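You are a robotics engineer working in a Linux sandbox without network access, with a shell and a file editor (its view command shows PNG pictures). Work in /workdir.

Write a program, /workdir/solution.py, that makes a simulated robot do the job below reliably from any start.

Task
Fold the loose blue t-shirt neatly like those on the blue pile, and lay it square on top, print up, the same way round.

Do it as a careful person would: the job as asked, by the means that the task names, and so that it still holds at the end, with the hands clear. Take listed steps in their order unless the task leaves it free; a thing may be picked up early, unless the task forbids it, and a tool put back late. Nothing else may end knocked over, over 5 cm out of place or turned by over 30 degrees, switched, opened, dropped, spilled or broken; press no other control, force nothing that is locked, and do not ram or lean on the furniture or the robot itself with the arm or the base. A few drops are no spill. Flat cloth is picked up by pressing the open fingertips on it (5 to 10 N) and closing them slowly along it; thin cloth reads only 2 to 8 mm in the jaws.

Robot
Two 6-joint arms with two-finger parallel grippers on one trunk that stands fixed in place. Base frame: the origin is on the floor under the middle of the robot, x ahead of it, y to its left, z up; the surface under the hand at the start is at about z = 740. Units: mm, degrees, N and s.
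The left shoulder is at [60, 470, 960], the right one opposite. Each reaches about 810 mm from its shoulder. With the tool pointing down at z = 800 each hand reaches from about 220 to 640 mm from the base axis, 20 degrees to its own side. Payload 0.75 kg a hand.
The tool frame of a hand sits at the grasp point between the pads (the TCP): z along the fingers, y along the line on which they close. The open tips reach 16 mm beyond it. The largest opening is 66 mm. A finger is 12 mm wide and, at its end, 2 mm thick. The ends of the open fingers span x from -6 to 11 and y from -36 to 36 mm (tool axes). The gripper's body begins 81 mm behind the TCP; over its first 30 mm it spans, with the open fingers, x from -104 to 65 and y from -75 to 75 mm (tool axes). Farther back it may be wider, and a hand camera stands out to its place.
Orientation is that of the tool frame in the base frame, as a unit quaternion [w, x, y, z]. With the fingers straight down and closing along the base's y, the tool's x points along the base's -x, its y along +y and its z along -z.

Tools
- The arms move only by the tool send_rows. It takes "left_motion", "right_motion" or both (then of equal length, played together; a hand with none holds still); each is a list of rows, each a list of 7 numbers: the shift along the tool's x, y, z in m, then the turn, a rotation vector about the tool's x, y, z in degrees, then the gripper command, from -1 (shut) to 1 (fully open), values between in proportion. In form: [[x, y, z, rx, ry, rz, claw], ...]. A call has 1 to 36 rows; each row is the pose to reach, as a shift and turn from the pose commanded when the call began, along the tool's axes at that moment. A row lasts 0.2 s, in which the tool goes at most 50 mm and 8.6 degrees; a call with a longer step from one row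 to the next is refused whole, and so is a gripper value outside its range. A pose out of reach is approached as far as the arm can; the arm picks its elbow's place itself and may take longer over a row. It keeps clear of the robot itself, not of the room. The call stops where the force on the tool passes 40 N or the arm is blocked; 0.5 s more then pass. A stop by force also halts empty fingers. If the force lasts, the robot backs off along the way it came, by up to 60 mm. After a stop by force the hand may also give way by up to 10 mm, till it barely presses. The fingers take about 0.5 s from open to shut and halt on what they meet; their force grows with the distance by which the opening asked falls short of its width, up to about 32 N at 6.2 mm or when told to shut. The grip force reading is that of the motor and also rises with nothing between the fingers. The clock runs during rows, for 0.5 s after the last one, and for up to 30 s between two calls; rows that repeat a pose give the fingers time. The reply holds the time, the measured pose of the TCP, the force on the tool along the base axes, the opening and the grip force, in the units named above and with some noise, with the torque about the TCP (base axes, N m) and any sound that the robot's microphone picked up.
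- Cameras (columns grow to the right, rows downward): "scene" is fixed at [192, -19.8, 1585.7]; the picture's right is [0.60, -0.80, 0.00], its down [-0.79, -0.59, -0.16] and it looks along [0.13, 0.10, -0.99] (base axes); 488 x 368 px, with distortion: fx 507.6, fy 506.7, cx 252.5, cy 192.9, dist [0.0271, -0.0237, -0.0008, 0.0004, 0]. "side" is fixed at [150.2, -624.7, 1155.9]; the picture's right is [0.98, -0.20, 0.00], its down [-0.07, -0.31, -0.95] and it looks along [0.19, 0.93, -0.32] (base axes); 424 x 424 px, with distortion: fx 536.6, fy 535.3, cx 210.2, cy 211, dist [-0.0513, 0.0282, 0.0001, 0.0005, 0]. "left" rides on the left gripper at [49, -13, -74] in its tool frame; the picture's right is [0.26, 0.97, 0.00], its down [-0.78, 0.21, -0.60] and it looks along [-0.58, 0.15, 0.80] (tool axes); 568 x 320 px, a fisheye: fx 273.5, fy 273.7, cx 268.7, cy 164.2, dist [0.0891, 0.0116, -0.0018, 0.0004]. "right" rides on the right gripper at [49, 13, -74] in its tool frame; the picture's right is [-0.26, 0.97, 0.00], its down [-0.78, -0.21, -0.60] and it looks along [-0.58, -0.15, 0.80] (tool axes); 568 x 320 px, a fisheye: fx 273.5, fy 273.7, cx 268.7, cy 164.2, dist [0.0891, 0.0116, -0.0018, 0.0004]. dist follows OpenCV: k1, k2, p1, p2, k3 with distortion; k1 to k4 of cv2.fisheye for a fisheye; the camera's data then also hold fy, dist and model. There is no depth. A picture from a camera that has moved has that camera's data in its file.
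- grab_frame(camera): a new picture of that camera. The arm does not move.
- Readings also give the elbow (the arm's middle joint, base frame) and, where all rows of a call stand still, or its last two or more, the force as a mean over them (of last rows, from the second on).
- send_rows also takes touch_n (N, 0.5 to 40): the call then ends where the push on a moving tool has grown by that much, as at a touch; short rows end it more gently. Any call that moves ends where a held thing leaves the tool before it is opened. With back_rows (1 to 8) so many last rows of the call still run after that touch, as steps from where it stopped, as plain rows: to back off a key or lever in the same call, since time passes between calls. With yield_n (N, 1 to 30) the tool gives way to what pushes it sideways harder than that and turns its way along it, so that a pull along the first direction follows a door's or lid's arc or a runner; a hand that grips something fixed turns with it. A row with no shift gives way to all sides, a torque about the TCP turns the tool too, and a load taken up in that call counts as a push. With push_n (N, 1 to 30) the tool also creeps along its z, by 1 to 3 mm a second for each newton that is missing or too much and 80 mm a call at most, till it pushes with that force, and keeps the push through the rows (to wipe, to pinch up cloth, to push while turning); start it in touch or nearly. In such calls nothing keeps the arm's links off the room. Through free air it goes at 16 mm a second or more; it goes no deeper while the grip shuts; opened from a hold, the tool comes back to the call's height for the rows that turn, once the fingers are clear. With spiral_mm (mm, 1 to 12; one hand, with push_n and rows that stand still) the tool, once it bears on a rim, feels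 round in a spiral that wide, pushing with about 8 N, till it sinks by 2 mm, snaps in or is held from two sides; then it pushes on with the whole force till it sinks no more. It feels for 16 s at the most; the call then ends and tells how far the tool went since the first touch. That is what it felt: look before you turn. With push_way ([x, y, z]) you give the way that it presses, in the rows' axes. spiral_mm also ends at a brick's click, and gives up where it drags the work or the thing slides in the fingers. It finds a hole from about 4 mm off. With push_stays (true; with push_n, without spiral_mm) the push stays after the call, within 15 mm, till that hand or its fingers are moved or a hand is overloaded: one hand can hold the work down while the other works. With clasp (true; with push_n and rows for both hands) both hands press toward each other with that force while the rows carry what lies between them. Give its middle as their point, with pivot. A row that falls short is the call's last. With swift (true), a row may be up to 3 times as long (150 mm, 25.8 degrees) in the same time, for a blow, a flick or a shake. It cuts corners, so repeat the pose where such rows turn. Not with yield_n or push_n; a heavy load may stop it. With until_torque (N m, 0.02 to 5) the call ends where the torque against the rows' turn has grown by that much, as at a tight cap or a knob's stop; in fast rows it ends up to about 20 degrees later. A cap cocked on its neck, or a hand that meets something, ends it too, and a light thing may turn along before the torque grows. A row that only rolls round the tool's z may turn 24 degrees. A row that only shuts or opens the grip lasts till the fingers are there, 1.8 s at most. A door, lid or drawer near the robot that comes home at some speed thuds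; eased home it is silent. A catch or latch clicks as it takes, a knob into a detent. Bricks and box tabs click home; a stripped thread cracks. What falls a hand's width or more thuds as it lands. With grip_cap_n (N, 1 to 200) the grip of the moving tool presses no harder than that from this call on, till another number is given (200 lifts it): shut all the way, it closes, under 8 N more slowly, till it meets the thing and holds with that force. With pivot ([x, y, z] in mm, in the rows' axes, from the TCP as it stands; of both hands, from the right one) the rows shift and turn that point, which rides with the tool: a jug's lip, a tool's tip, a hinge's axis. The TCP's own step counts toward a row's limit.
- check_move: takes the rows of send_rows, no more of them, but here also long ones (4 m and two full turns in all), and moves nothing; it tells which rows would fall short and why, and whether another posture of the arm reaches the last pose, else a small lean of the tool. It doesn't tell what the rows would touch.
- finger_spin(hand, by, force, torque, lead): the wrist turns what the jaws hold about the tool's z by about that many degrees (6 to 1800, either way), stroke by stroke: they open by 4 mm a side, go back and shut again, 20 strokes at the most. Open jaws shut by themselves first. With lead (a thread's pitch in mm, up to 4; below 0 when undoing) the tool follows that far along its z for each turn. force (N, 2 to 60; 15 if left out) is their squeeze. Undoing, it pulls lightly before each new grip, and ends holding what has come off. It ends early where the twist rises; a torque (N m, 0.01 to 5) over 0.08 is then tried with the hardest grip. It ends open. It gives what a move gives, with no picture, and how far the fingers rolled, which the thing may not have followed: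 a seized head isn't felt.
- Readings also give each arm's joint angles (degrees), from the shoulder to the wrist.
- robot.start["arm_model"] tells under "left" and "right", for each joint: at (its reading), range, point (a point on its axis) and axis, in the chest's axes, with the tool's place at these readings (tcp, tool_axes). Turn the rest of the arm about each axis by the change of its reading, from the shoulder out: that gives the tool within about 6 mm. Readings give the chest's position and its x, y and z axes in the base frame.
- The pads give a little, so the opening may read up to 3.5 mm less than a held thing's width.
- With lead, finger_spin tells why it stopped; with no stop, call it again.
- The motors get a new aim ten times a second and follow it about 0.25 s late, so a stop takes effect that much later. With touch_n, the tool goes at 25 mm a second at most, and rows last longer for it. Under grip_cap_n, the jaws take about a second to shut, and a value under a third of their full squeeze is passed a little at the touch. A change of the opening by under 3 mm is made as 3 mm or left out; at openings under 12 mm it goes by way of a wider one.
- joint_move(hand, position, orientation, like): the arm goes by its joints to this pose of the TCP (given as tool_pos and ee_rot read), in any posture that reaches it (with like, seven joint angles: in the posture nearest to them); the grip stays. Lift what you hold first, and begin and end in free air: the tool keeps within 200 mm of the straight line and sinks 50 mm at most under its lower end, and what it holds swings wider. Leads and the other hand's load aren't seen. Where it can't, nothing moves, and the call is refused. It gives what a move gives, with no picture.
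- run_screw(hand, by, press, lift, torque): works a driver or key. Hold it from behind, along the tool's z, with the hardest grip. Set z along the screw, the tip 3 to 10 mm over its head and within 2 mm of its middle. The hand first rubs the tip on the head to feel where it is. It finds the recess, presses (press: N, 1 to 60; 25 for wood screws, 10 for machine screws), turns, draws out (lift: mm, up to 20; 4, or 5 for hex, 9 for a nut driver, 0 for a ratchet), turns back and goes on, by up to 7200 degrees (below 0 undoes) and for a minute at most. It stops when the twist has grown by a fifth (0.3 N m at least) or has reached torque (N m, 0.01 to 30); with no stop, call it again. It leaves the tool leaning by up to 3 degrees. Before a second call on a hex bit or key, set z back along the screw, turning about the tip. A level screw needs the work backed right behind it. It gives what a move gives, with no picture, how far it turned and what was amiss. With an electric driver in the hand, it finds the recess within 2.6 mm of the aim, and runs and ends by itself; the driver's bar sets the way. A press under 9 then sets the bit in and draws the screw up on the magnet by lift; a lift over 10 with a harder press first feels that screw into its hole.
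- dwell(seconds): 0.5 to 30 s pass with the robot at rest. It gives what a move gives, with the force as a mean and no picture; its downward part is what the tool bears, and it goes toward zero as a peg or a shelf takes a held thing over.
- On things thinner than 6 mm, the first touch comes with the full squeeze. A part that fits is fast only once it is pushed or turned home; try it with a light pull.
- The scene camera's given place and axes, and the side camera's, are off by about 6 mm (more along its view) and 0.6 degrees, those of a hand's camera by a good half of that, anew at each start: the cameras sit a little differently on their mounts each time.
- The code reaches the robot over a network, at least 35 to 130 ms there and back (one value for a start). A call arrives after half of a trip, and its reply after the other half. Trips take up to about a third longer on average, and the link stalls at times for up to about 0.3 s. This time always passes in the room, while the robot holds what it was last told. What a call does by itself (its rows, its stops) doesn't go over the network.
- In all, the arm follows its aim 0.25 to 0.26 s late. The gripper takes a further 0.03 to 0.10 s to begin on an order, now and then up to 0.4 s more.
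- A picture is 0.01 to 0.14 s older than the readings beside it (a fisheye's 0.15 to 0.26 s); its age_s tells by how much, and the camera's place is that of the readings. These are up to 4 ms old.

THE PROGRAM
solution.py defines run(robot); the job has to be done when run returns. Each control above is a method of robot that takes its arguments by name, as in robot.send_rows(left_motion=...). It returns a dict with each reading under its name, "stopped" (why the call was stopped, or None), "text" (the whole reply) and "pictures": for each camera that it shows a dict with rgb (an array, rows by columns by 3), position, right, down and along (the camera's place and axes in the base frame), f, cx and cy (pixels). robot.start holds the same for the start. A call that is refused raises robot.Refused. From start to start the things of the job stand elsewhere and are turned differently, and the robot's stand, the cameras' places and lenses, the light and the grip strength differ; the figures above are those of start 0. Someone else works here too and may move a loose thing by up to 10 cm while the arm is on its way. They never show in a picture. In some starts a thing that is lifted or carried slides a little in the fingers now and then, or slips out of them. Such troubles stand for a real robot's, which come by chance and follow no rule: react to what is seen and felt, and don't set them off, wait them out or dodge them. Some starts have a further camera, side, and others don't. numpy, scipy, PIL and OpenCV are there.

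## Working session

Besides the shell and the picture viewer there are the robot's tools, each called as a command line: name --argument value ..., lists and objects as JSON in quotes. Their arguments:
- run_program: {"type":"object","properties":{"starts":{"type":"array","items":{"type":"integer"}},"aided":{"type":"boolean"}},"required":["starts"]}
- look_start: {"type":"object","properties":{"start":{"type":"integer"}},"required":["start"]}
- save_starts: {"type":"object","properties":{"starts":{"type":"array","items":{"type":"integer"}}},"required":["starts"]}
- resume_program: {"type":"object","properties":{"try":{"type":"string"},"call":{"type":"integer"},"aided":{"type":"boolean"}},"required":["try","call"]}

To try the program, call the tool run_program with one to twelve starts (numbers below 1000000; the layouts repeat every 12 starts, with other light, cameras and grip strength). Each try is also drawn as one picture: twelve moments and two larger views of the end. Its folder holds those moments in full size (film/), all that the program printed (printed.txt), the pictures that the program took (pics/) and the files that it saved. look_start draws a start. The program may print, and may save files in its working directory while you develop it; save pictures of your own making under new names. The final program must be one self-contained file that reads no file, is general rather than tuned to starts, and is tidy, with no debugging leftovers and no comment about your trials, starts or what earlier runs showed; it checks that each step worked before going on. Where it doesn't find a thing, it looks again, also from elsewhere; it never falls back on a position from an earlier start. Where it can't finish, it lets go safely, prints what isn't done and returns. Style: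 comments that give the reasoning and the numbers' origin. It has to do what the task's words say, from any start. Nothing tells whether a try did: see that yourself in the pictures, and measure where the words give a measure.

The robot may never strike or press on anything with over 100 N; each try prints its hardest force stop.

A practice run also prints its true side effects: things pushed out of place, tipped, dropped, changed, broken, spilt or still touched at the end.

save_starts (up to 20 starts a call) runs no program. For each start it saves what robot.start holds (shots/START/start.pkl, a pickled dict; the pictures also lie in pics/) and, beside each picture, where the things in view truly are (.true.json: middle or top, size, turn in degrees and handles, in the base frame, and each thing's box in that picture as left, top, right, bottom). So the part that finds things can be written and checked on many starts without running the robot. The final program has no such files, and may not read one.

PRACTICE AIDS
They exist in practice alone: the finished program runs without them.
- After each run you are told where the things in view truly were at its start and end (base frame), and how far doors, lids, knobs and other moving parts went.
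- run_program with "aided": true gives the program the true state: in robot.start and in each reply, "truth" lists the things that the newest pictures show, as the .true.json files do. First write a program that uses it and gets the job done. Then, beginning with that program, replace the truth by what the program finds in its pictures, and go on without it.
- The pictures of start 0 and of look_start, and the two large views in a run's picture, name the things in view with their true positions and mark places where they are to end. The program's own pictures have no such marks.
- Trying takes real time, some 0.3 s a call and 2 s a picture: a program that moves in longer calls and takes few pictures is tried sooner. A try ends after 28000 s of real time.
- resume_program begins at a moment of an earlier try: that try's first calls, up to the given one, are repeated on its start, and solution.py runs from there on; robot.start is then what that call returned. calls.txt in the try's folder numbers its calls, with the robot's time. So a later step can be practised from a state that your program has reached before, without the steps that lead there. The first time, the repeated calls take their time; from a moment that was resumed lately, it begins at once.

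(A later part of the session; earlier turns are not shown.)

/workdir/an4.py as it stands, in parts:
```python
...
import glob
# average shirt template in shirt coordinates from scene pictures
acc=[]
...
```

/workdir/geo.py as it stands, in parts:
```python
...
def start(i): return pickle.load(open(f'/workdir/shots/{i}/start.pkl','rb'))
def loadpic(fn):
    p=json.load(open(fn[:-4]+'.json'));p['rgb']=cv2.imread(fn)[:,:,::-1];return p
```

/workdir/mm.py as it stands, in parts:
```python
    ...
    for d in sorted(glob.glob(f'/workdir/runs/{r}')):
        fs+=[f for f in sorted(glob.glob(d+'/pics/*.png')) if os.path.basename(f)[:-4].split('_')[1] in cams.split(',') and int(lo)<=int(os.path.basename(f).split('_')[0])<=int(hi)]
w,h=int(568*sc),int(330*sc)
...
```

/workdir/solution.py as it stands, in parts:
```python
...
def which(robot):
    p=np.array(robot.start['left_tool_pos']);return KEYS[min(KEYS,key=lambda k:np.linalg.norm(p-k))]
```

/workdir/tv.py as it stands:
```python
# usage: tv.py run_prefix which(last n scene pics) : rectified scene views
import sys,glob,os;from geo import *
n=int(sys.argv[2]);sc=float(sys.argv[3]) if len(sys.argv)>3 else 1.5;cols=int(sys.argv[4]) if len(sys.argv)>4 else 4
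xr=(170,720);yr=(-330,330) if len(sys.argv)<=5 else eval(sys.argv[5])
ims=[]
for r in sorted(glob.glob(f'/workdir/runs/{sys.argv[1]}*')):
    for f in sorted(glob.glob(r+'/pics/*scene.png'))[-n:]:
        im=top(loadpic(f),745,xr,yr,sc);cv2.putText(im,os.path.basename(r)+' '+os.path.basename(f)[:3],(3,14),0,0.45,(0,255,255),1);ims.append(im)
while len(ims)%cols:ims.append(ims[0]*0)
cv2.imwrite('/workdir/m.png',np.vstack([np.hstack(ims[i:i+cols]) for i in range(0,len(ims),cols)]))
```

run_program --starts '[0,1,2,3,4,5,6,7]' --aided true

```text
start 0: the program crashed; ended at 3 s after 2 calls; force stops 0; side effects: none; picture: runs/015_start0/film.png
truly, at the start (base frame, mm): blue t-shirt middle [457.0, -1.0, 742.0], its own corners (two of the hem, then the upper outer ends) [[304.0, -242.0, 742.0], [180.0, 67.0, 742.0], [469.0, 276.0, 743.0], [657.0, -192.0, 743.0]], the middle of its top edge [645.0, 75.0, 742.0], 100% lying open; folded blue t-shirt middle [363.0, 419.0, 792.0], turned -88.0 degrees; folded blue t-shirt middle [376.0, 420.0, 771.0], turned -87.0 degrees; folded blue t-shirt middle [369.0, 423.0, 750.0], turned -90.0 degrees
truly, at the end (base frame, mm): blue t-shirt middle [457.0, -1.0, 742.0], its own corners (two of the hem, then the upper outer ends) [[304.0, -242.0, 742.0], [180.0, 67.0, 742.0], [469.0, 276.0, 743.0], [657.0, -192.0, 743.0]], the middle of its top edge [645.0, 75.0, 742.0], 100% lying open; folded blue t-shirt middle [363.0, 419.0, 792.0], turned -88.0 degrees; folded blue t-shirt middle [376.0, 420.0, 771.0], turned -87.0 degrees; folded blue t-shirt middle [369.0, 423.0, 750.0], turned -90.0 degrees
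Traceback (most recent call last):
  File "solution.py", line 175, in run
    W1=mkframe((235,-55 if s<0 else 25),0);side(b,W,s,W1,cap=cap)
                                           ~~~~^^^^^^^^^^^^^^^^^^
  File "solution.py", line 147, in side
    aH,azH,tH=hem_grip(hH,W,s)
              ~~~~~~~~^^^^^^^^
  File "solution.py", line 140, in hem_grip
    return best[1:]
           ~~~~^^^^
TypeError: 'NoneType' object is not subscriptable

start 1: the program ran to its end; ended at 48 s after 37 calls; force stops 0; side effects: none; picture: runs/015_start1/film.png
truly, at the start (base frame, mm): blue t-shirt middle [432.0, 64.0, 742.0], its own corners (two of the hem, then the upper outer ends) [[191.0, -89.0, 742.0], [211.0, 244.0, 742.0], [562.0, 309.0, 743.0], [532.0, -195.0, 743.0]], the middle of its top edge [635.0, 52.0, 742.0], 100% lying open
truly, at the end (base frame, mm): blue t-shirt middle [453.0, 30.0, 749.0], its own corners (two of the hem, then the upper outer ends) [[229.0, 43.0, 750.0], [236.0, 16.0, 767.0], [571.0, -41.0, 766.0], [540.0, 71.0, 751.0]], the middle of its top edge [651.0, 24.0, 742.0], 40% lying open; folded blue t-shirt middle [372.0, 536.0, 792.0], turned -116.0 degrees; folded blue t-shirt middle [379.0, 533.0, 771.0], turned -115.0 degrees; folded blue t-shirt middle [376.0, 541.0, 750.0], turned -117.0 degrees

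start 2: the program ran to its end; ended at 58 s after 36 calls; force stops 0; side effects: none; picture: runs/015_start2/film.png
truly, at the start (base frame, mm): blue t-shirt middle [458.0, 93.0, 742.0], its own corners (two of the hem, then the upper outer ends) [[243.0, -95.0, 742.0], [212.0, 237.0, 742.0], [549.0, 355.0, 743.0], [596.0, -148.0, 743.0]], the middle of its top edge [660.0, 112.0, 742.0], 100% lying open
truly, at the end (base frame, mm): blue t-shirt middle [440.0, 10.0, 747.0], its own corners (two of the hem, then the upper outer ends) [[219.0, 25.0, 750.0], [232.0, 31.0, 763.0], [547.0, 194.0, 742.0], [538.0, 16.0, 758.0]], the middle of its top edge [635.0, -48.0, 742.0], 62% lying open; folded blue t-shirt middle [398.0, 500.0, 792.0], turned -115.0 degrees; folded blue t-shirt middle [405.0, 496.0, 771.0], turned -113.0 degrees; folded blue t-shirt middle [401.0, 506.0, 750.0], turned -116.0 degrees

start 3: the program ran to its end; ended at 48 s after 37 calls; force stops 0; side effects: none; picture: runs/015_start3/film.png
truly, at the start (base frame, mm): blue t-shirt middle [438.0, 28.0, 742.0], its own corners (two of the hem, then the upper outer ends) [[197.0, -123.0, 742.0], [218.0, 209.0, 742.0], [569.0, 273.0, 743.0], [537.0, -231.0, 743.0]], the middle of its top edge [641.0, 16.0, 742.0], 100% lying open; folded blue t-shirt middle [375.0, 505.0, 792.0], turned -114.0 degrees
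truly, at the end (base frame, mm): blue t-shirt middle [456.0, 12.0, 749.0], its own corners (two of the hem, then the upper outer ends) [[278.0, -105.0, 742.0], [232.0, 12.0, 759.0], [552.0, -32.0, 760.0], [555.0, 59.0, 760.0]], the middle of its top edge [657.0, 23.0, 742.0], 45% lying open; folded blue t-shirt middle [375.0, 505.0, 792.0], turned -114.0 degrees; folded blue t-shirt middle [382.0, 501.0, 771.0], turned -113.0 degrees; folded blue t-shirt middle [378.0, 510.0, 750.0], turned -116.0 degrees

start 4: the program ran to its end; ended at 60 s after 36 calls; force stops 0; side effects: none; picture: runs/015_start4/film.png
truly, at the start (base frame, mm): blue t-shirt middle [451.0, 41.0, 742.0], its own corners (two of the hem, then the upper outer ends) [[212.0, -115.0, 742.0], [228.0, 218.0, 742.0], [578.0, 287.0, 743.0], [554.0, -217.0, 743.0]], the middle of its top edge [654.0, 31.0, 742.0], 100% lying open; folded blue t-shirt middle [339.0, 468.0, 792.0], turned -106.0 degrees; folded blue t-shirt middle [347.0, 460.0, 771.0], turned -105.0 degrees; folded blue t-shirt middle [342.0, 469.0, 750.0], turned -108.0 degrees
truly, at the end (base frame, mm): blue t-shirt middle [448.0, 8.0, 749.0], its own corners (two of the hem, then the upper outer ends) [[220.0, -18.0, 758.0], [242.0, 4.0, 773.0], [541.0, -45.0, 756.0], [545.0, 59.0, 748.0]], the middle of its top edge [650.0, 27.0, 742.0], 43% lying open; folded blue t-shirt middle [339.0, 468.0, 792.0], turned -106.0 degrees; folded blue t-shirt middle [347.0, 460.0, 771.0], turned -105.0 degrees; folded blue t-shirt middle [342.0, 469.0, 750.0], turned -108.0 degrees

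start 5: the program ran to its end; ended at 48 s after 37 calls; force stops 0; side effects: none; picture: runs/015_start5/film.png
truly, at the start (base frame, mm): blue t-shirt middle [446.0, -66.0, 742.0], its own corners (two of the hem, then the upper outer ends) [[228.0, -250.0, 742.0], [202.0, 82.0, 742.0], [541.0, 194.0, 743.0], [580.0, -308.0, 743.0]], the middle of its top edge [648.0, -50.0, 742.0], 100% lying open; folded blue t-shirt middle [395.0, 393.0, 792.0], turned -90.0 degrees
truly, at the end (base frame, mm): blue t-shirt middle [477.0, -19.0, 749.0], its own corners (two of the hem, then the upper outer ends) [[251.0, -40.0, 747.0], [252.0, -1.0, 758.0], [568.0, -71.0, 749.0], [570.0, 65.0, 758.0]], the middle of its top edge [678.0, -35.0, 742.0], 43% lying open; folded blue t-shirt middle [395.0, 393.0, 792.0], turned -90.0 degrees; folded blue t-shirt middle [407.0, 392.0, 771.0], turned -89.0 degrees; folded blue t-shirt middle [399.0, 396.0, 750.0], turned -92.0 degrees

start 6: the program ran to its end; ended at 68 s after 36 calls; force stops 0; side effects: none; picture: runs/015_start6/film.png
truly, at the start (base frame, mm): blue t-shirt middle [444.0, -66.0, 742.0], its own corners (two of the hem, then the upper outer ends) [[216.0, -238.0, 742.0], [209.0, 95.0, 742.0], [553.0, 189.0, 743.0], [565.0, -316.0, 743.0]], the middle of its top edge [647.0, -61.0, 742.0], 100% lying open; folded blue t-shirt middle [398.0, 495.0, 792.0], turned -70.0 degrees; folded blue t-shirt middle [409.0, 496.0, 771.0], turned -69.0 degrees; folded blue t-shirt middle [402.0, 501.0, 750.0], turned -72.0 degrees
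truly, at the end (base frame, mm): blue t-shirt middle [460.0, -22.0, 749.0], its own corners (two of the hem, then the upper outer ends) [[247.0, -51.0, 768.0], [240.0, -29.0, 757.0], [567.0, -63.0, 750.0], [562.0, 21.0, 752.0]], the middle of its top edge [659.0, -29.0, 742.0], 42% lying open; folded blue t-shirt middle [398.0, 495.0, 792.0], turned -70.0 degrees; folded blue t-shirt middle [409.0, 496.0, 771.0], turned -69.0 degrees; folded blue t-shirt middle [402.0, 501.0, 750.0], turned -72.0 degrees

start 7: the program ran to its end; ended at 51 s after 36 calls; force stops 0; side effects: none; picture: runs/015_start7/film.png
truly, at the start (base frame, mm): blue t-shirt middle [430.0, 40.0, 742.0], its own corners (two of the hem, then the upper outer ends) [[189.0, -111.0, 742.0], [210.0, 221.0, 742.0], [561.0, 285.0, 743.0], [528.0, -219.0, 743.0]], the middle of its top edge [633.0, 28.0, 742.0], 100% lying open; folded blue t-shirt middle [377.0, 409.0, 792.0], turned -80.0 degrees; folded blue t-shirt middle [389.0, 415.0, 771.0], turned -79.0 degrees; folded blue t-shirt middle [382.0, 419.0, 750.0], turned -82.0 degrees
truly, at the end (base frame, mm): blue t-shirt middle [476.0, 23.0, 749.0], its own corners (two of the hem, then the upper outer ends) [[276.0, -47.0, 759.0], [245.0, 70.0, 746.0], [572.0, -27.0, 757.0], [581.0, 67.0, 753.0]], the middle of its top edge [677.0, 28.0, 742.0], 45% lying open; folded blue t-shirt middle [377.0, 409.0, 792.0], turned -80.0 degrees; folded blue t-shirt middle [389.0, 415.0, 771.0], turned -79.0 degrees; folded blue t-shirt middle [382.0, 419.0, 750.0], turned -82.0 degrees
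```

```bash
cd /workdir; python tv.py 015 1 1.5 4 "(-330,330)"; grep -E "grips|shut|end|STOP|drag" runs/015*/log.txt | cut -c10-190
```

```text
start1/log.txt:grips {'left': (54, 160, np.float64(0.0), 0.0), 'right': (333, 238, np.float64(20.0), 0.0)}
start1/log.txt:shut t 12.6  | l [248. -86. 745.] e[ 3. -5. 12.] F[ 0.  1. 11.] w3.2 32.7 | r [ 521. -179.  745.] e[ 2. 10. 13.] F[-10.  -5.  12.] w2.9 33.2
start1/log.txt:drag t 15.6  | l [ 288. -205.  769.] e[4. 2. 1.] F[-5. 11.  4.] w2.9 33.5 | r [ 570. -293.  772.] e[ -5.   5. -13.] F[16.  6. -5.] w2.9 32.6
start1/log.txt:end t 20.1  | l [291. -80. 776.] e[ 1. -1.  3.] F[-2.  6.  2.] w2.9 32.4 | r [564.  -8. 775.] e[-2.  0. -0.] F[-14. -14.   3.] w2.9 32.8
start1/log.txt:grips {'right': (21, 160, np.float64(5.0), 10.0), 'left': (333, 238, np.float64(-20.0), 4.0)}
start1/log.txt:shut t 36.5  | r [264.  97. 742.] e[ 6.  6. 16.] F[ -4. -13.  12.] w2.9 33.2 | l [579. 167. 743.] e[ 2. -9. 14.] F[-2.  0. 12.] w2.9 33.0
start1/log.txt:drag t 38.7  | l [565. 248. 772.] e[ -5.  -2. -13.] F[18. -8. -6.] w2.9 32.9 | r [252. 164. 771.] e[ 0. -1. -1.] F[2. 4. 1.] w2.9 33.2
start1/log.txt:end t 42.9  | l [558. -35. 774.] e[1. 0. 1.] F[-8.  8.  6.] w2.9 32.4 | r [253.  36. 776.] e[-1. -0. -5.] F[ 4. 12. -3.] w2.9 32.8
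start2/log.txt:grips {'left': (18, 160, np.float64(0.0), 4.0), 'right': (333, 238, np.float64(20.0), 10.0)}
start2/log.txt:shut t 17.4  | l [261. -87. 744.] e[ 2. -5. 12.] F[-2.  3. 10.] w4.4 4.3 | r [ 581. -135.  746.] e[ 6.  3. 12.] F[7. 4. 9.] w2.0 31.9
start2/log.txt:drag t 21.1  | l [ 255. -206.  769.] e[3. 1. 1.] F[-1.  4.  2.] w3.1 32.0 | r [ 570. -293.  772.] e[ -5.   4. -13.] F[13.  6. -6.] w2.0 32.5
start2/log.txt:end t 25.4  | l [255. -81. 776.] e[ 1. -2.  5.] F[ 2. -4.  3.] w2.7 32.5 | r [564.  -8. 775.] e[-0. -2. -1.] F[-15. -14.   4.] w1.7 31.9
start2/log.txt:grips {'right': (30, 160, np.float64(5.0), 8.0), 'left': (333, 238, np.float64(-20.0), 0.0)}
start2/log.txt:shut t 45.9  | r [261.  96. 743.] e[ 4.  5. 13.] F[-1. -3. 12.] w4.1 3.6 | l [565. 178. 746.] e[ 6. -2. 10.] F[ 5. -0.  9.] w0.0 25.1
start2/log.txt:drag t 48.0  | l [565. 248. 772.] e[ -6.  -2. -15.] F[19. -9. -6.] w0.0 25.0 | r [260. 164. 771.] e[ 2. -0.  1.] F[ 0. -1.  1.] w2.0 32.5
start2/log.txt:end t 52.6  | l [558. -35. 774.] e[-0.  0. -1.] F[-4.  3.  2.] w0.0 25.1 | r [262.  36. 776.] e[-1. -1. -5.] F[ 4. 13. -2.] w2.0 31.7
start3/log.txt:grips {'left': (78, 160, np.float64(-20.0), 18.0), 'right': (333, 238, np.float64(20.0), 0.0)}
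start3/log.txt:shut t 12.6  | l [ 273. -120.  743.] e[ 7. -4. 14.] F[-2.  5. 11.] w0.0 19.4 | r [ 527. -215.  746.] e[ 4.  4. 11.] F[-7. -4. 13.] w2.2 27.1
start3/log.txt:drag t 15.2  | l [ 311. -205.  768.] e[2. 0. 2.] F[-1.  2.  4.] w0.0 19.8 | r [ 570. -293.  772.] e[ -6.   4. -12.] F[13.  6. -5.] w2.2 27.0
start3/log.txt:end t 19.5  | l [314. -79. 776.] e[ 0. -1.  1.] F[-8. 18.  2.] w0.0 19.5 | r [564.  -8. 775.] e[-1.  1.  0.] F[-15. -15.   4.] w2.0 27.1
start3/log.txt:grips {'right': (24, 160, np.float64(15.0), 14.0), 'left': (333, 238, np.float64(-20.000000000000004), 6.0)}
start3/log.txt:shut t 35.1  | r [270. 106. 746.] e[ 5.  5. 15.] F[ -5. -17.  13.] w2.3 27.3 | l [584. 170. 742.] e[ 6. -7. 16.] F[ 2. -1. 11.] w2.0 27.0
start3/log.txt:drag t 37.5  | l [565. 248. 772.] e[ -5.  -4. -12.] F[ 9. -4. -6.] w1.8 27.3 | r [254. 164. 771.] e[-0. -2. -5.] F[ 2.  7. -1.] w2.2 26.9
start3/log.txt:end t 41.9  | l [558. -35. 774.] e[2. 1. 3.] F[-5.  4.  5.] w1.4 27.2 | r [256.  36. 776.] e[-1. -1. -3.] F[ 5. 13. -2.] w2.2 27.0
start4/log.txt:grips {'left': (60, 160, np.float64(-15.0), 14.0), 'right': (333, 238, np.float64(20.0), 0.0)}
start4/log.txt:shut t 19.9  | l [ 271. -111.  741.] e[ 8. -6. 16.] F[ 2. -8. 12.] w0.0 17.1 | r [ 543. -201.  746.] e[ 4.  3. 10.] F[-1. -0.  9.] w3.5 4.3
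start4/log.txt:drag t 22.5  | l [ 294. -205.  769.] e[0. 0. 2.] F[-2. 10.  4.] w0.0 17.2 | r [ 570. -293.  772.] e[ -4.   4. -13.] F[18.  6. -6.] w3.0 2.9
start4/log.txt:end t 26.8  | l [297. -80. 776.] e[ 1. -2.  6.] F[ 1. -3.  3.] w0.0 17.0 | r [564.  -8. 775.] e[-1. -0.  0.] F[-15. -15.   4.] w3.0 2.4
start4/log.txt:grips {'right': (18, 160, np.float64(30.0), 14.0), 'left': (333, 238, np.float64(-20.0), 6.0)}
start4/log.txt:shut t 47.5  | r [268. 117. 749.] e[ 7.  5. 14.] F[ -3. -11.  10.] w4.9 2.9 | l [589. 178. 749.] e[ 2. -9.  9.] F[ 5. -4.  9.] w1.9 22.0
start4/log.txt:drag t 50.2  | l [565. 248. 772.] e[ -4.  -2. -12.] F[14. -7. -5.] w1.9 21.9 | r [252. 164. 771.] e[3. 2. 4.] F[0. 2. 4.] w3.0 22.1
start4/log.txt:end t 54.5  | l [558. -35. 774.] e[ 0.  1. -1.] F[-15.  15.   4.] w1.9 21.6 | r [250.  35. 776.] e[ 1.  0. -4.] F[ 4. 11. -1.] w3.0 21.8
start5/log.txt:grips {'right': (45, 160, np.float64(0.0), 0.0), 'left': (333, 238, np.float64(-20.000000000000004), 0.0)}
start5/log.txt:shut t 12.5  | r [249.  79. 746.] e[ 4.  3. 13.] F[-3. -5. 12.] w3.6 27.1 | l [530. 179. 746.] e[ 3. -4. 12.] F[-8.  5. 11.] w2.2 29.3
start5/log.txt:drag t 15.2  | l [570. 263. 772.] e[ -4.  -5. -13.] F[19. -9. -5.] w2.2 29.1 | r [280. 178. 770.] e[ 3. -1.  1.] F[-2. -5.  4.] w3.5 25.6
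start5/log.txt:end t 19.4  | l [563. -20. 774.] e[-1. -0.  1.] F[-13.  13.   4.] w2.1 28.5 | r [282.  51. 776.] e[ -1.  -2. -10.] F[ 8. 18. -3.] w3.5 26.5
start5/log.txt:grips {'left': (36, 160, np.float64(-30.0), 14.0), 'right': (333, 238, np.float64(20.0), 0.0)}
start5/log.txt:shut t 35.8  | l [ 267. -120.  743.] e[ 7. -6. 17.] F[  4. -14.  12.] w0.0 15.8 | r [ 567. -201.  746.] e[ 4.  2. 12.] F[ 4.  2. 10.] w2.9 29.1
start5/log.txt:drag t 37.5  | l [ 266. -164.  771.] e[ 1. -1. -2.] F[  4. -11.   0.] w0.0 15.8 | r [ 565. -248.  772.] e[ -4.   4. -13.] F[16.  7. -6.] w2.8 29.0
start5/log.txt:end t 41.9  | l [268. -35. 776.] e[ 0. -1. -5.] F[  4. -13.  -2.] w0.0 15.5 | r [558.  35. 774.] e[2. 0. 4.] F[-6. -6.  4.] w2.7 29.6
start6/log.txt:grips {'right': (36, 160, np.float64(0.0), 0.0), 'left': (333, 238, np.float64(-20.0), 0.0)}
start6/log.txt:shut t 18.7  | r [247.  89. 743.] e[ 7.  4. 13.] F[ 3.  7. 11.] w3.8 3.3 | l [542. 174. 746.] e[ 4. -7. 13.] F[ 6. -5. 12.] w3.8 6.0
start6/log.txt:drag t 21.3  | l [570. 263. 772.] e[ -3.  -1. -12.] F[18. -8. -5.] w3.4 4.8 | r [271. 178. 770.] e[ 5. -1.  2.] F[-0. -4.  4.] w2.3 30.2
start6/log.txt:end t 25.8  | l [563. -20. 774.] e[1. 2. 2.] F[-14.  14.   4.] w3.1 4.5 | r [273.  51. 776.] e[ 2. -2. -9.] F[ 6. 16. -4.] w2.3 30.0
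start6/log.txt:grips {'left': (51, 160, np.float64(-20.0), 18.0), 'right': (333, 238, np.float64(20.0), 0.0)}
start6/log.txt:shut t 51.7  | l [ 274. -120.  750.] e[ 4. -5. 13.] F[-1.  2. 10.] w1.9 30.0 | r [ 561. -199.  743.] e[ 7.  4. 15.] F[ 3.  1. 11.] w3.8 3.7
start6/log.txt:drag t 53.6  | l [ 281. -164.  771.] e[ 3.  3. -2.] F[-6. 17.  4.] w1.5 30.0 | r [ 565. -248.  772.] e[ -5.   3. -12.] F[18.  8. -6.] w2.1 30.0
start6/log.txt:end t 58.1  | l [283. -36. 776.] e[ 1.  3. -7.] F[ 3. -8. -1.] w1.5 29.8 | r [558.  35. 774.] e[ 1. -1.  2.] F[-1. -2.  4.] w2.1 30.0
start7/log.txt:grips {'left': (84, 160, np.float64(-10.0), 16.0), 'right': (333, 238, np.float64(20.0), 0.0)}
start7/log.txt:shut t 11.6  | l [ 271. -109.  749.] e[ 5. -3. 11.] F[-2.  8. 11.] w3.3 31.3 | r [ 519. -203.  749.] e[ 2.  7. 10.] F[-5. -3. 10.] w1.9 33.9
start7/log.txt:drag t 14.4  | l [ 317. -205.  768.] e[ 3.  2. -1.] F[-6. 12.  5.] w3.0 31.2 | r [ 570. -293.  772.] e[ -4.   6. -12.] F[18.  7. -6.] w1.9 32.5
start7/log.txt:end t 18.7  | l [320. -79. 776.] e[2. 0. 2.] F[-2.  5.  4.] w3.0 30.5 | r [564.  -8. 775.] e[-1. -1. -1.] F[-17. -15.   4.] w1.9 33.0
start7/log.txt:grips {'right': (21, 160, np.float64(0.0), 0.0), 'left': (333, 238, np.float64(-20.000000000000004), 0.0)}
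start7/log.txt:shut t 39.2  | r [248.  88. 751.] e[ 5.  6. 11.] F[-1. -4. 12.] w0.0 3.2 | l [559. 168. 743.] e[ 4. -7. 14.] F[-10.   7.  12.] w2.6 23.3
start7/log.txt:drag t 41.5  | l [565. 248. 772.] e[ -4.  -2. -13.] F[12. -5. -6.] w2.6 22.8 | r [252. 164. 771.] e[ 3. -2. -0.] F[ -4. -14.   3.] w0.0 0.1
start7/log.txt:end t 45.7  | l [558. -35. 774.] e[ 3.  5. -1.] F[-13.  14.   6.] w2.6 22.8 | r [253.  36. 776.] e[ 1. -1. -7.] F[ 5. 11. -3.] w0.0 0.0
```

View /workdir/m.png

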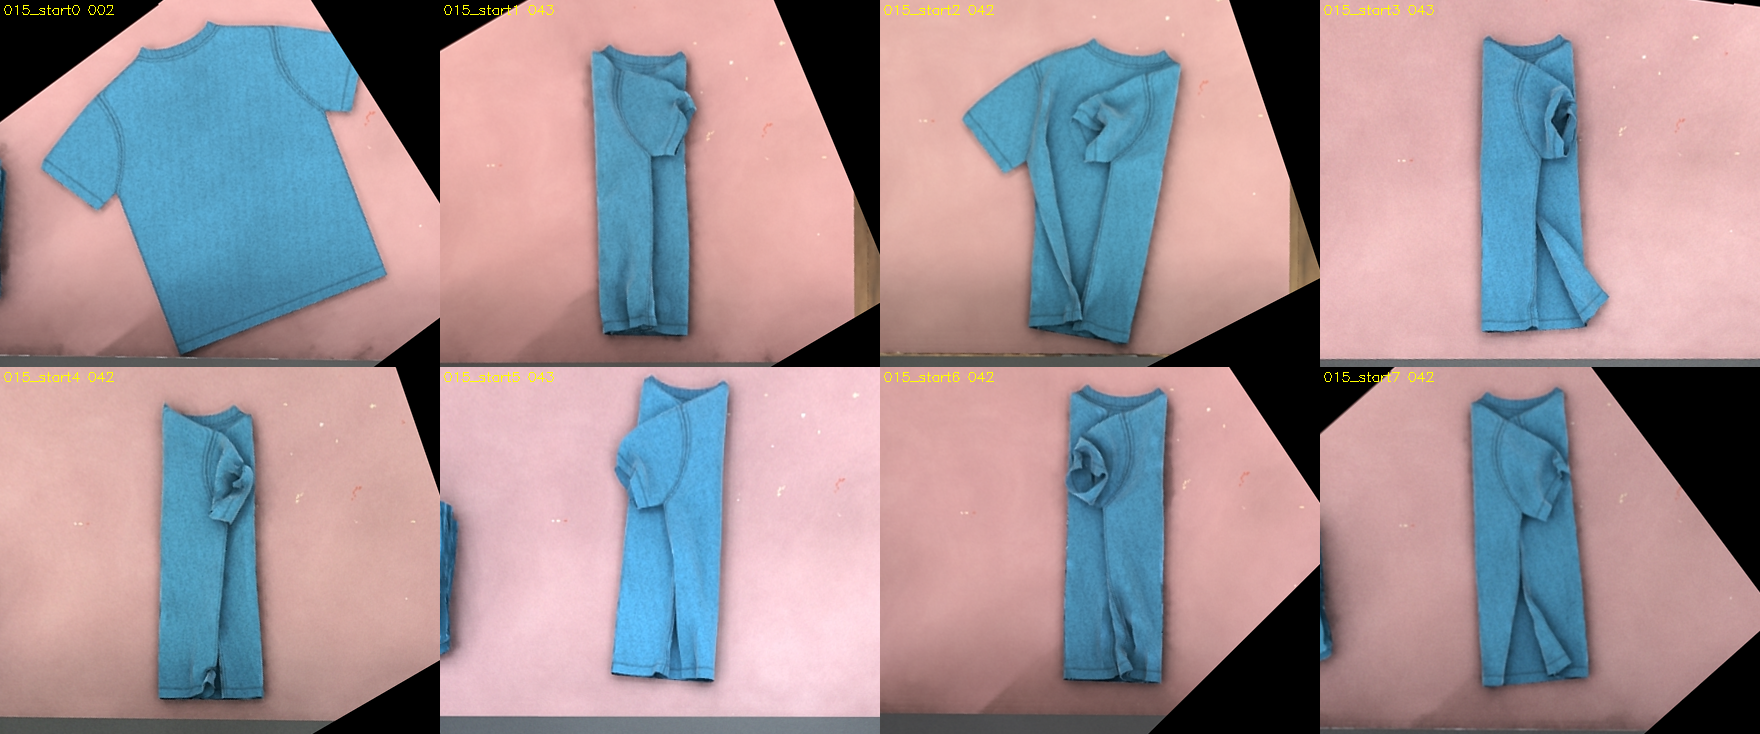

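```bash
cd /workdir && cat > cv.py <<'EOF'
# usage: cv.py runprefix which(list of idx into hand pics after start) cols : crops round the fingertips
import sys,glob,os,cv2,numpy as np
idx=eval(sys.argv[2]);cols=int(sys.argv[3]);ims=[]
for r in sorted(glob.glob(f'/workdir/runs/{sys.argv[1]}*')):
    fs=[f for f in sorted(glob.glob(r+'/pics/*.png')) if ('left' in f or 'right' in f) and '/000_' not in f]
    for i in idx:
        if i<len(fs):
            im=cv2.imread(fs[i])[10:240,110:440].copy();cv2.putText(im,r.split('start')[-1]+':'+os.path.basename(fs[i])[:-4],(3,14),0,0.45,(0,255,255),1);ims.append(im)
while len(ims)%cols:ims.append(ims[0]*0)
cv2.imwrite('/workdir/m.png',np.vstack([np.hstack(ims[i:i+cols]) for i in range(0,len(ims),cols)]))
EOF
python cv.py 015 "[2,3,6,7]" 6
```

```text
(no output)
```

View /workdir/m.png

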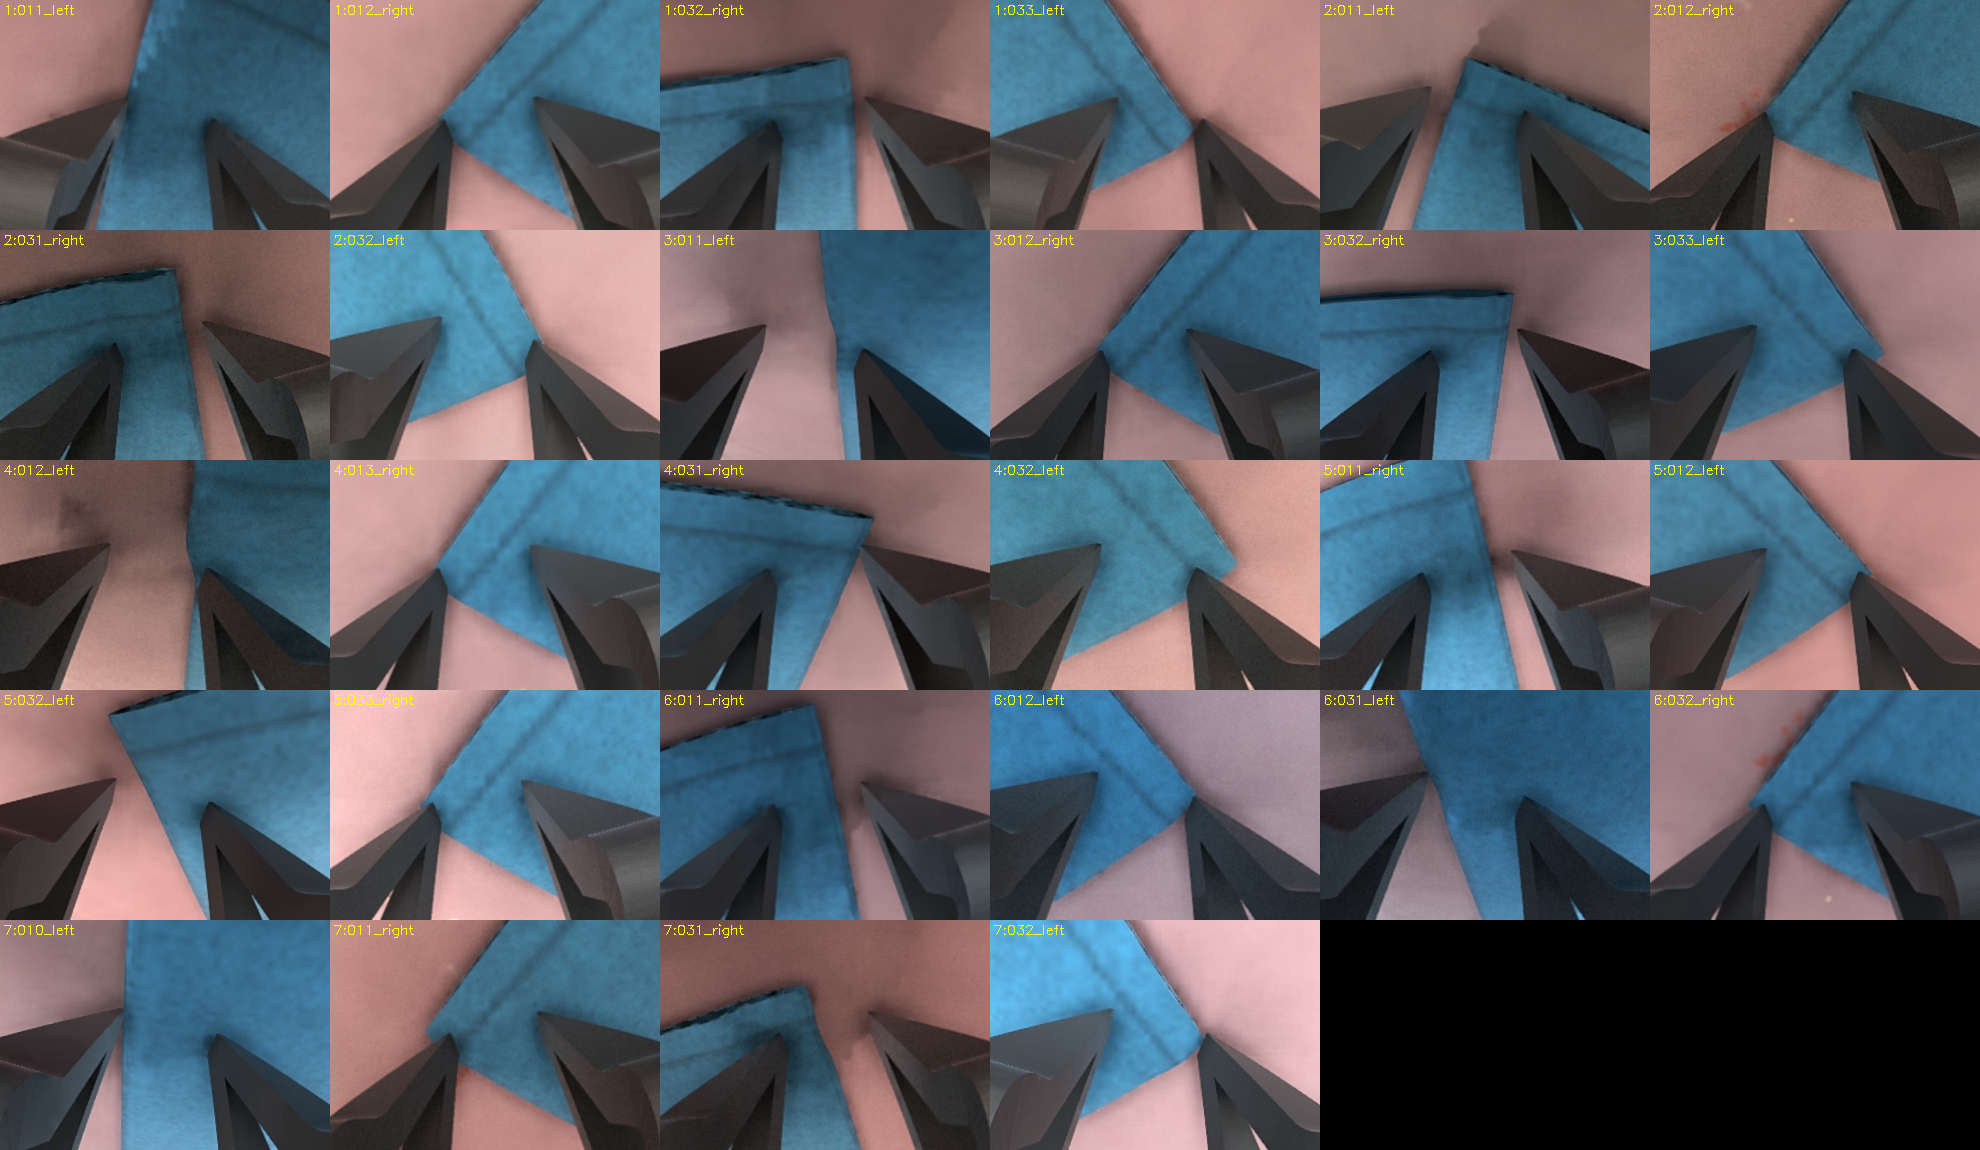

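```bash
cd /workdir && cat > tv2.py <<'EOF'
# usage: tv2.py run_prefix idxlist scale cols xr yr
import sys,glob,os;from geo import *
idx=eval(sys.argv[2]);sc=float(sys.argv[3]);cols=int(sys.argv[4]);xr=eval(sys.argv[5]);yr=eval(sys.argv[6]);ims=[]
for r in sorted(glob.glob(f'/workdir/runs/{sys.argv[1]}*')):
    fs=sorted(glob.glob(r+'/pics/*scene.png'))
    for i in idx:
        if i<len(fs):
            f=fs[i];im=top(loadpic(f),745,xr,yr,sc);cv2.putText(im,os.path.basename(r)[4:]+' '+os.path.basename(f)[:3],(3,14),0,0.45,(0,255,255),1);ims.append(im)
while len(ims)%cols:ims.append(ims[0]*0)
cv2.imwrite('/workdir/m.png',np.vstack([np.hstack(ims[i:i+cols]) for i in range(0,len(ims),cols)]))
EOF
python tv2.py 015 "[2,4]" 1.7 5 "(190,720)" "(-330,300)"; grep -h "own_corners" runs/015_start[1357]/log.txt | sed 's/.*top_z/top_z/'
```

```text
top_z': 763.0, 'own_corners': [[255.0, -207.0, 748.0], [243.0, 102.0, 742.0], [592.0, 186.0, 742.0], [568.0, -291.0, 741.0]], 'lies_open': 1.0, 'neck': [672.0, -69.0, 742.0]}
top_z': 766.0, 'own_corners': [[247.0, -37.0, 759.0], [244.0, 104.0, 742.0], [594.0, 183.0, 742.0], [561.0, 21.0, 764.0]], 'lies_open': 0.71, 'neck': [670.0, -73.0, 742.0]}
top_z': 770.0, 'own_corners': [[230.0, 54.0, 759.0], [239.0, 160.0, 761.0], [568.0, 253.0, 748.0], [545.0, 112.0, 762.0]], 'lies_open': 0.69, 'neck': [655.0, 18.0, 742.0]}
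top_z': 770.0, 'own_corners': [[229.0, 43.0, 750.0], [236.0, 16.0, 767.0], [571.0, -41.0, 766.0], [540.0, 71.0, 751.0]], 'lies_open': 0.4, 'neck': [651.0, 24.0, 742.0]}
top_z': 757.0, 'own_corners': [[240.0, -217.0, 742.0], [248.0, 115.0, 742.0], [596.0, 186.0, 742.0], [567.0, -291.0, 743.0]], 'lies_open': 1.0, 'neck': [672.0, -70.0, 742.0]}
top_z': 778.0, 'own_corners': [[283.0, -173.0, 743.0], [248.0, 114.0, 742.0], [598.0, 185.0, 742.0], [573.0, -12.0, 750.0]], 'lies_open': 0.76, 'neck': [672.0, -72.0, 742.0]}
top_z': 777.0, 'own_corners': [[279.0, -104.0, 742.0], [242.0, 168.0, 754.0], [559.0, 253.0, 741.0], [555.0, 75.0, 750.0]], 'lies_open': 0.75, 'neck': [659.0, 19.0, 742.0]}
top_z': 780.0, 'own_corners': [[278.0, -105.0, 742.0], [232.0, 12.0, 759.0], [552.0, -32.0, 760.0], [555.0, 59.0, 760.0]], 'lies_open': 0.45, 'neck': [657.0, 23.0, 742.0]}
top_z': 766.0, 'own_corners': [[232.0, -126.0, 742.0], [258.0, 197.0, 754.0], [569.0, 264.0, 741.0], [578.0, -219.0, 742.0]], 'lies_open': 1.0, 'neck': [667.0, 34.0, 742.0]}
top_z': 771.0, 'own_corners': [[233.0, -127.0, 742.0], [237.0, 35.0, 759.0], [561.0, -16.0, 756.0], [579.0, -217.0, 742.0]], 'lies_open': 0.74, 'neck': [667.0, 36.0, 742.0]}
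top_z': 771.0, 'own_corners': [[241.0, -160.0, 742.0], [251.0, 0.0, 757.0], [566.0, -77.0, 757.0], [566.0, -251.0, 741.0]], 'lies_open': 0.72, 'neck': [678.0, -32.0, 742.0]}
top_z': 772.0, 'own_corners': [[251.0, -40.0, 747.0], [252.0, -1.0, 758.0], [568.0, -71.0, 749.0], [570.0, 65.0, 758.0]], 'lies_open': 0.43, 'neck': [678.0, -35.0, 742.0]}
top_z': 764.0, 'own_corners': [[260.0, -235.0, 746.0], [225.0, 93.0, 742.0], [569.0, 187.0, 743.0], [563.0, -293.0, 743.0]], 'lies_open': 1.0, 'neck': [660.0, -64.0, 742.0]}
top_z': 773.0, 'own_corners': [[256.0, -109.0, 760.0], [225.0, 94.0, 742.0], [571.0, 185.0, 742.0], [562.0, -10.0, 752.0]], 'lies_open': 0.72, 'neck': [659.0, -68.0, 742.0]}
top_z': 774.0, 'own_corners': [[276.0, -47.0, 759.0], [234.0, 150.0, 743.0], [567.0, 250.0, 742.0], [575.0, 76.0, 752.0]], 'lies_open': 0.7, 'neck': [677.0, 26.0, 742.0]}
top_z': 773.0, 'own_corners': [[276.0, -47.0, 759.0], [245.0, 70.0, 746.0], [572.0, -27.0, 757.0], [581.0, 67.0, 753.0]], 'lies_open': 0.45, 'neck': [677.0, 28.0, 742.0]}
```

View /workdir/m.png

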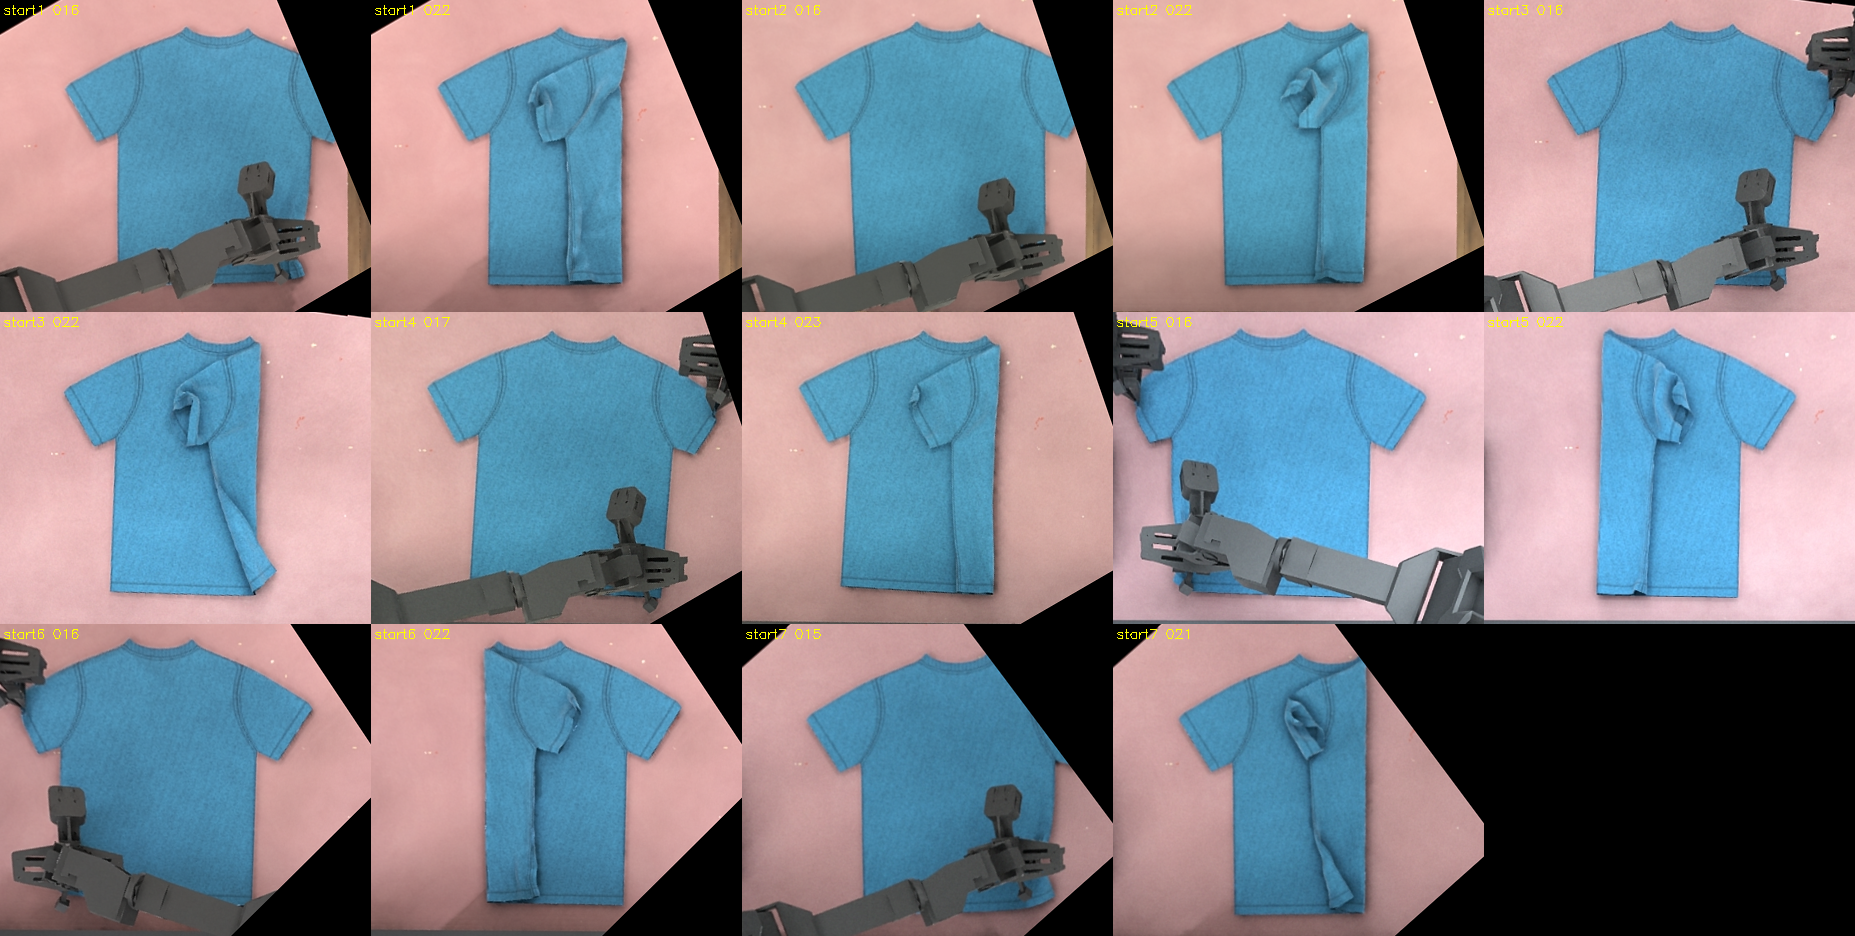

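```bash
cd /workdir && python - <<'EOF'
from geo import *
import glob
C=np.zeros((2*420,4*420,3),np.uint8)
groups={'scene':[start(i)['pictures']['scene']['rgb'] for i in range(20)],
 'left':[start(i)['pictures']['left']['rgb'] for i in range(20)],
 'right':[start(i)['pictures']['right']['rgb'] for i in range(20)],
 'close':[loadpic(f)['rgb'] for f in glob.glob('runs/015*/pics/0[0-9][1-9]_[lr]*.png')]}
for k,(n,L) in enumerate(groups.items()):
    X=np.concatenate([cv2.GaussianBlur(np.ascontiguousarray(im),(0,0),1)[::3,::3].reshape(-1,3) for im in L]).astype(float)
    R,G,B=X.T
    u=(R-G)/(R+G+10);v=(B-G)/(B+G+10)
    for j,(a,b) in enumerate(((u,v),(u,G/255-0.5))):
        Hh,_,_=np.histogram2d(b,a,bins=420,range=[[-.6,.6],[-.7,.5]])
        im=cv2.applyColorMap((np.log1p(Hh)/np.log1p(Hh.max())*255).astype('u1')[::-1],cv2.COLORMAP_JET)
        for t in np.arange(-.6,.5,.1):
            c=int((t+.7)/1.2*420);im[::6,c]=255;cv2.putText(im,'%.1f'%t,(c-10,412),0,.3,(255,255,255))
        for t in np.arange(-.5,.6,.1):
            r=int((.6-t)/1.2*420);im[r,::6]=255
        cv2.putText(im,n,(5,20),0,.6,(255,255,255));C[j*420:j*420+420,k*420:k*420+420]=im
cv2.imwrite('m.png',C)
EOF
```

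```text
(no output)
```

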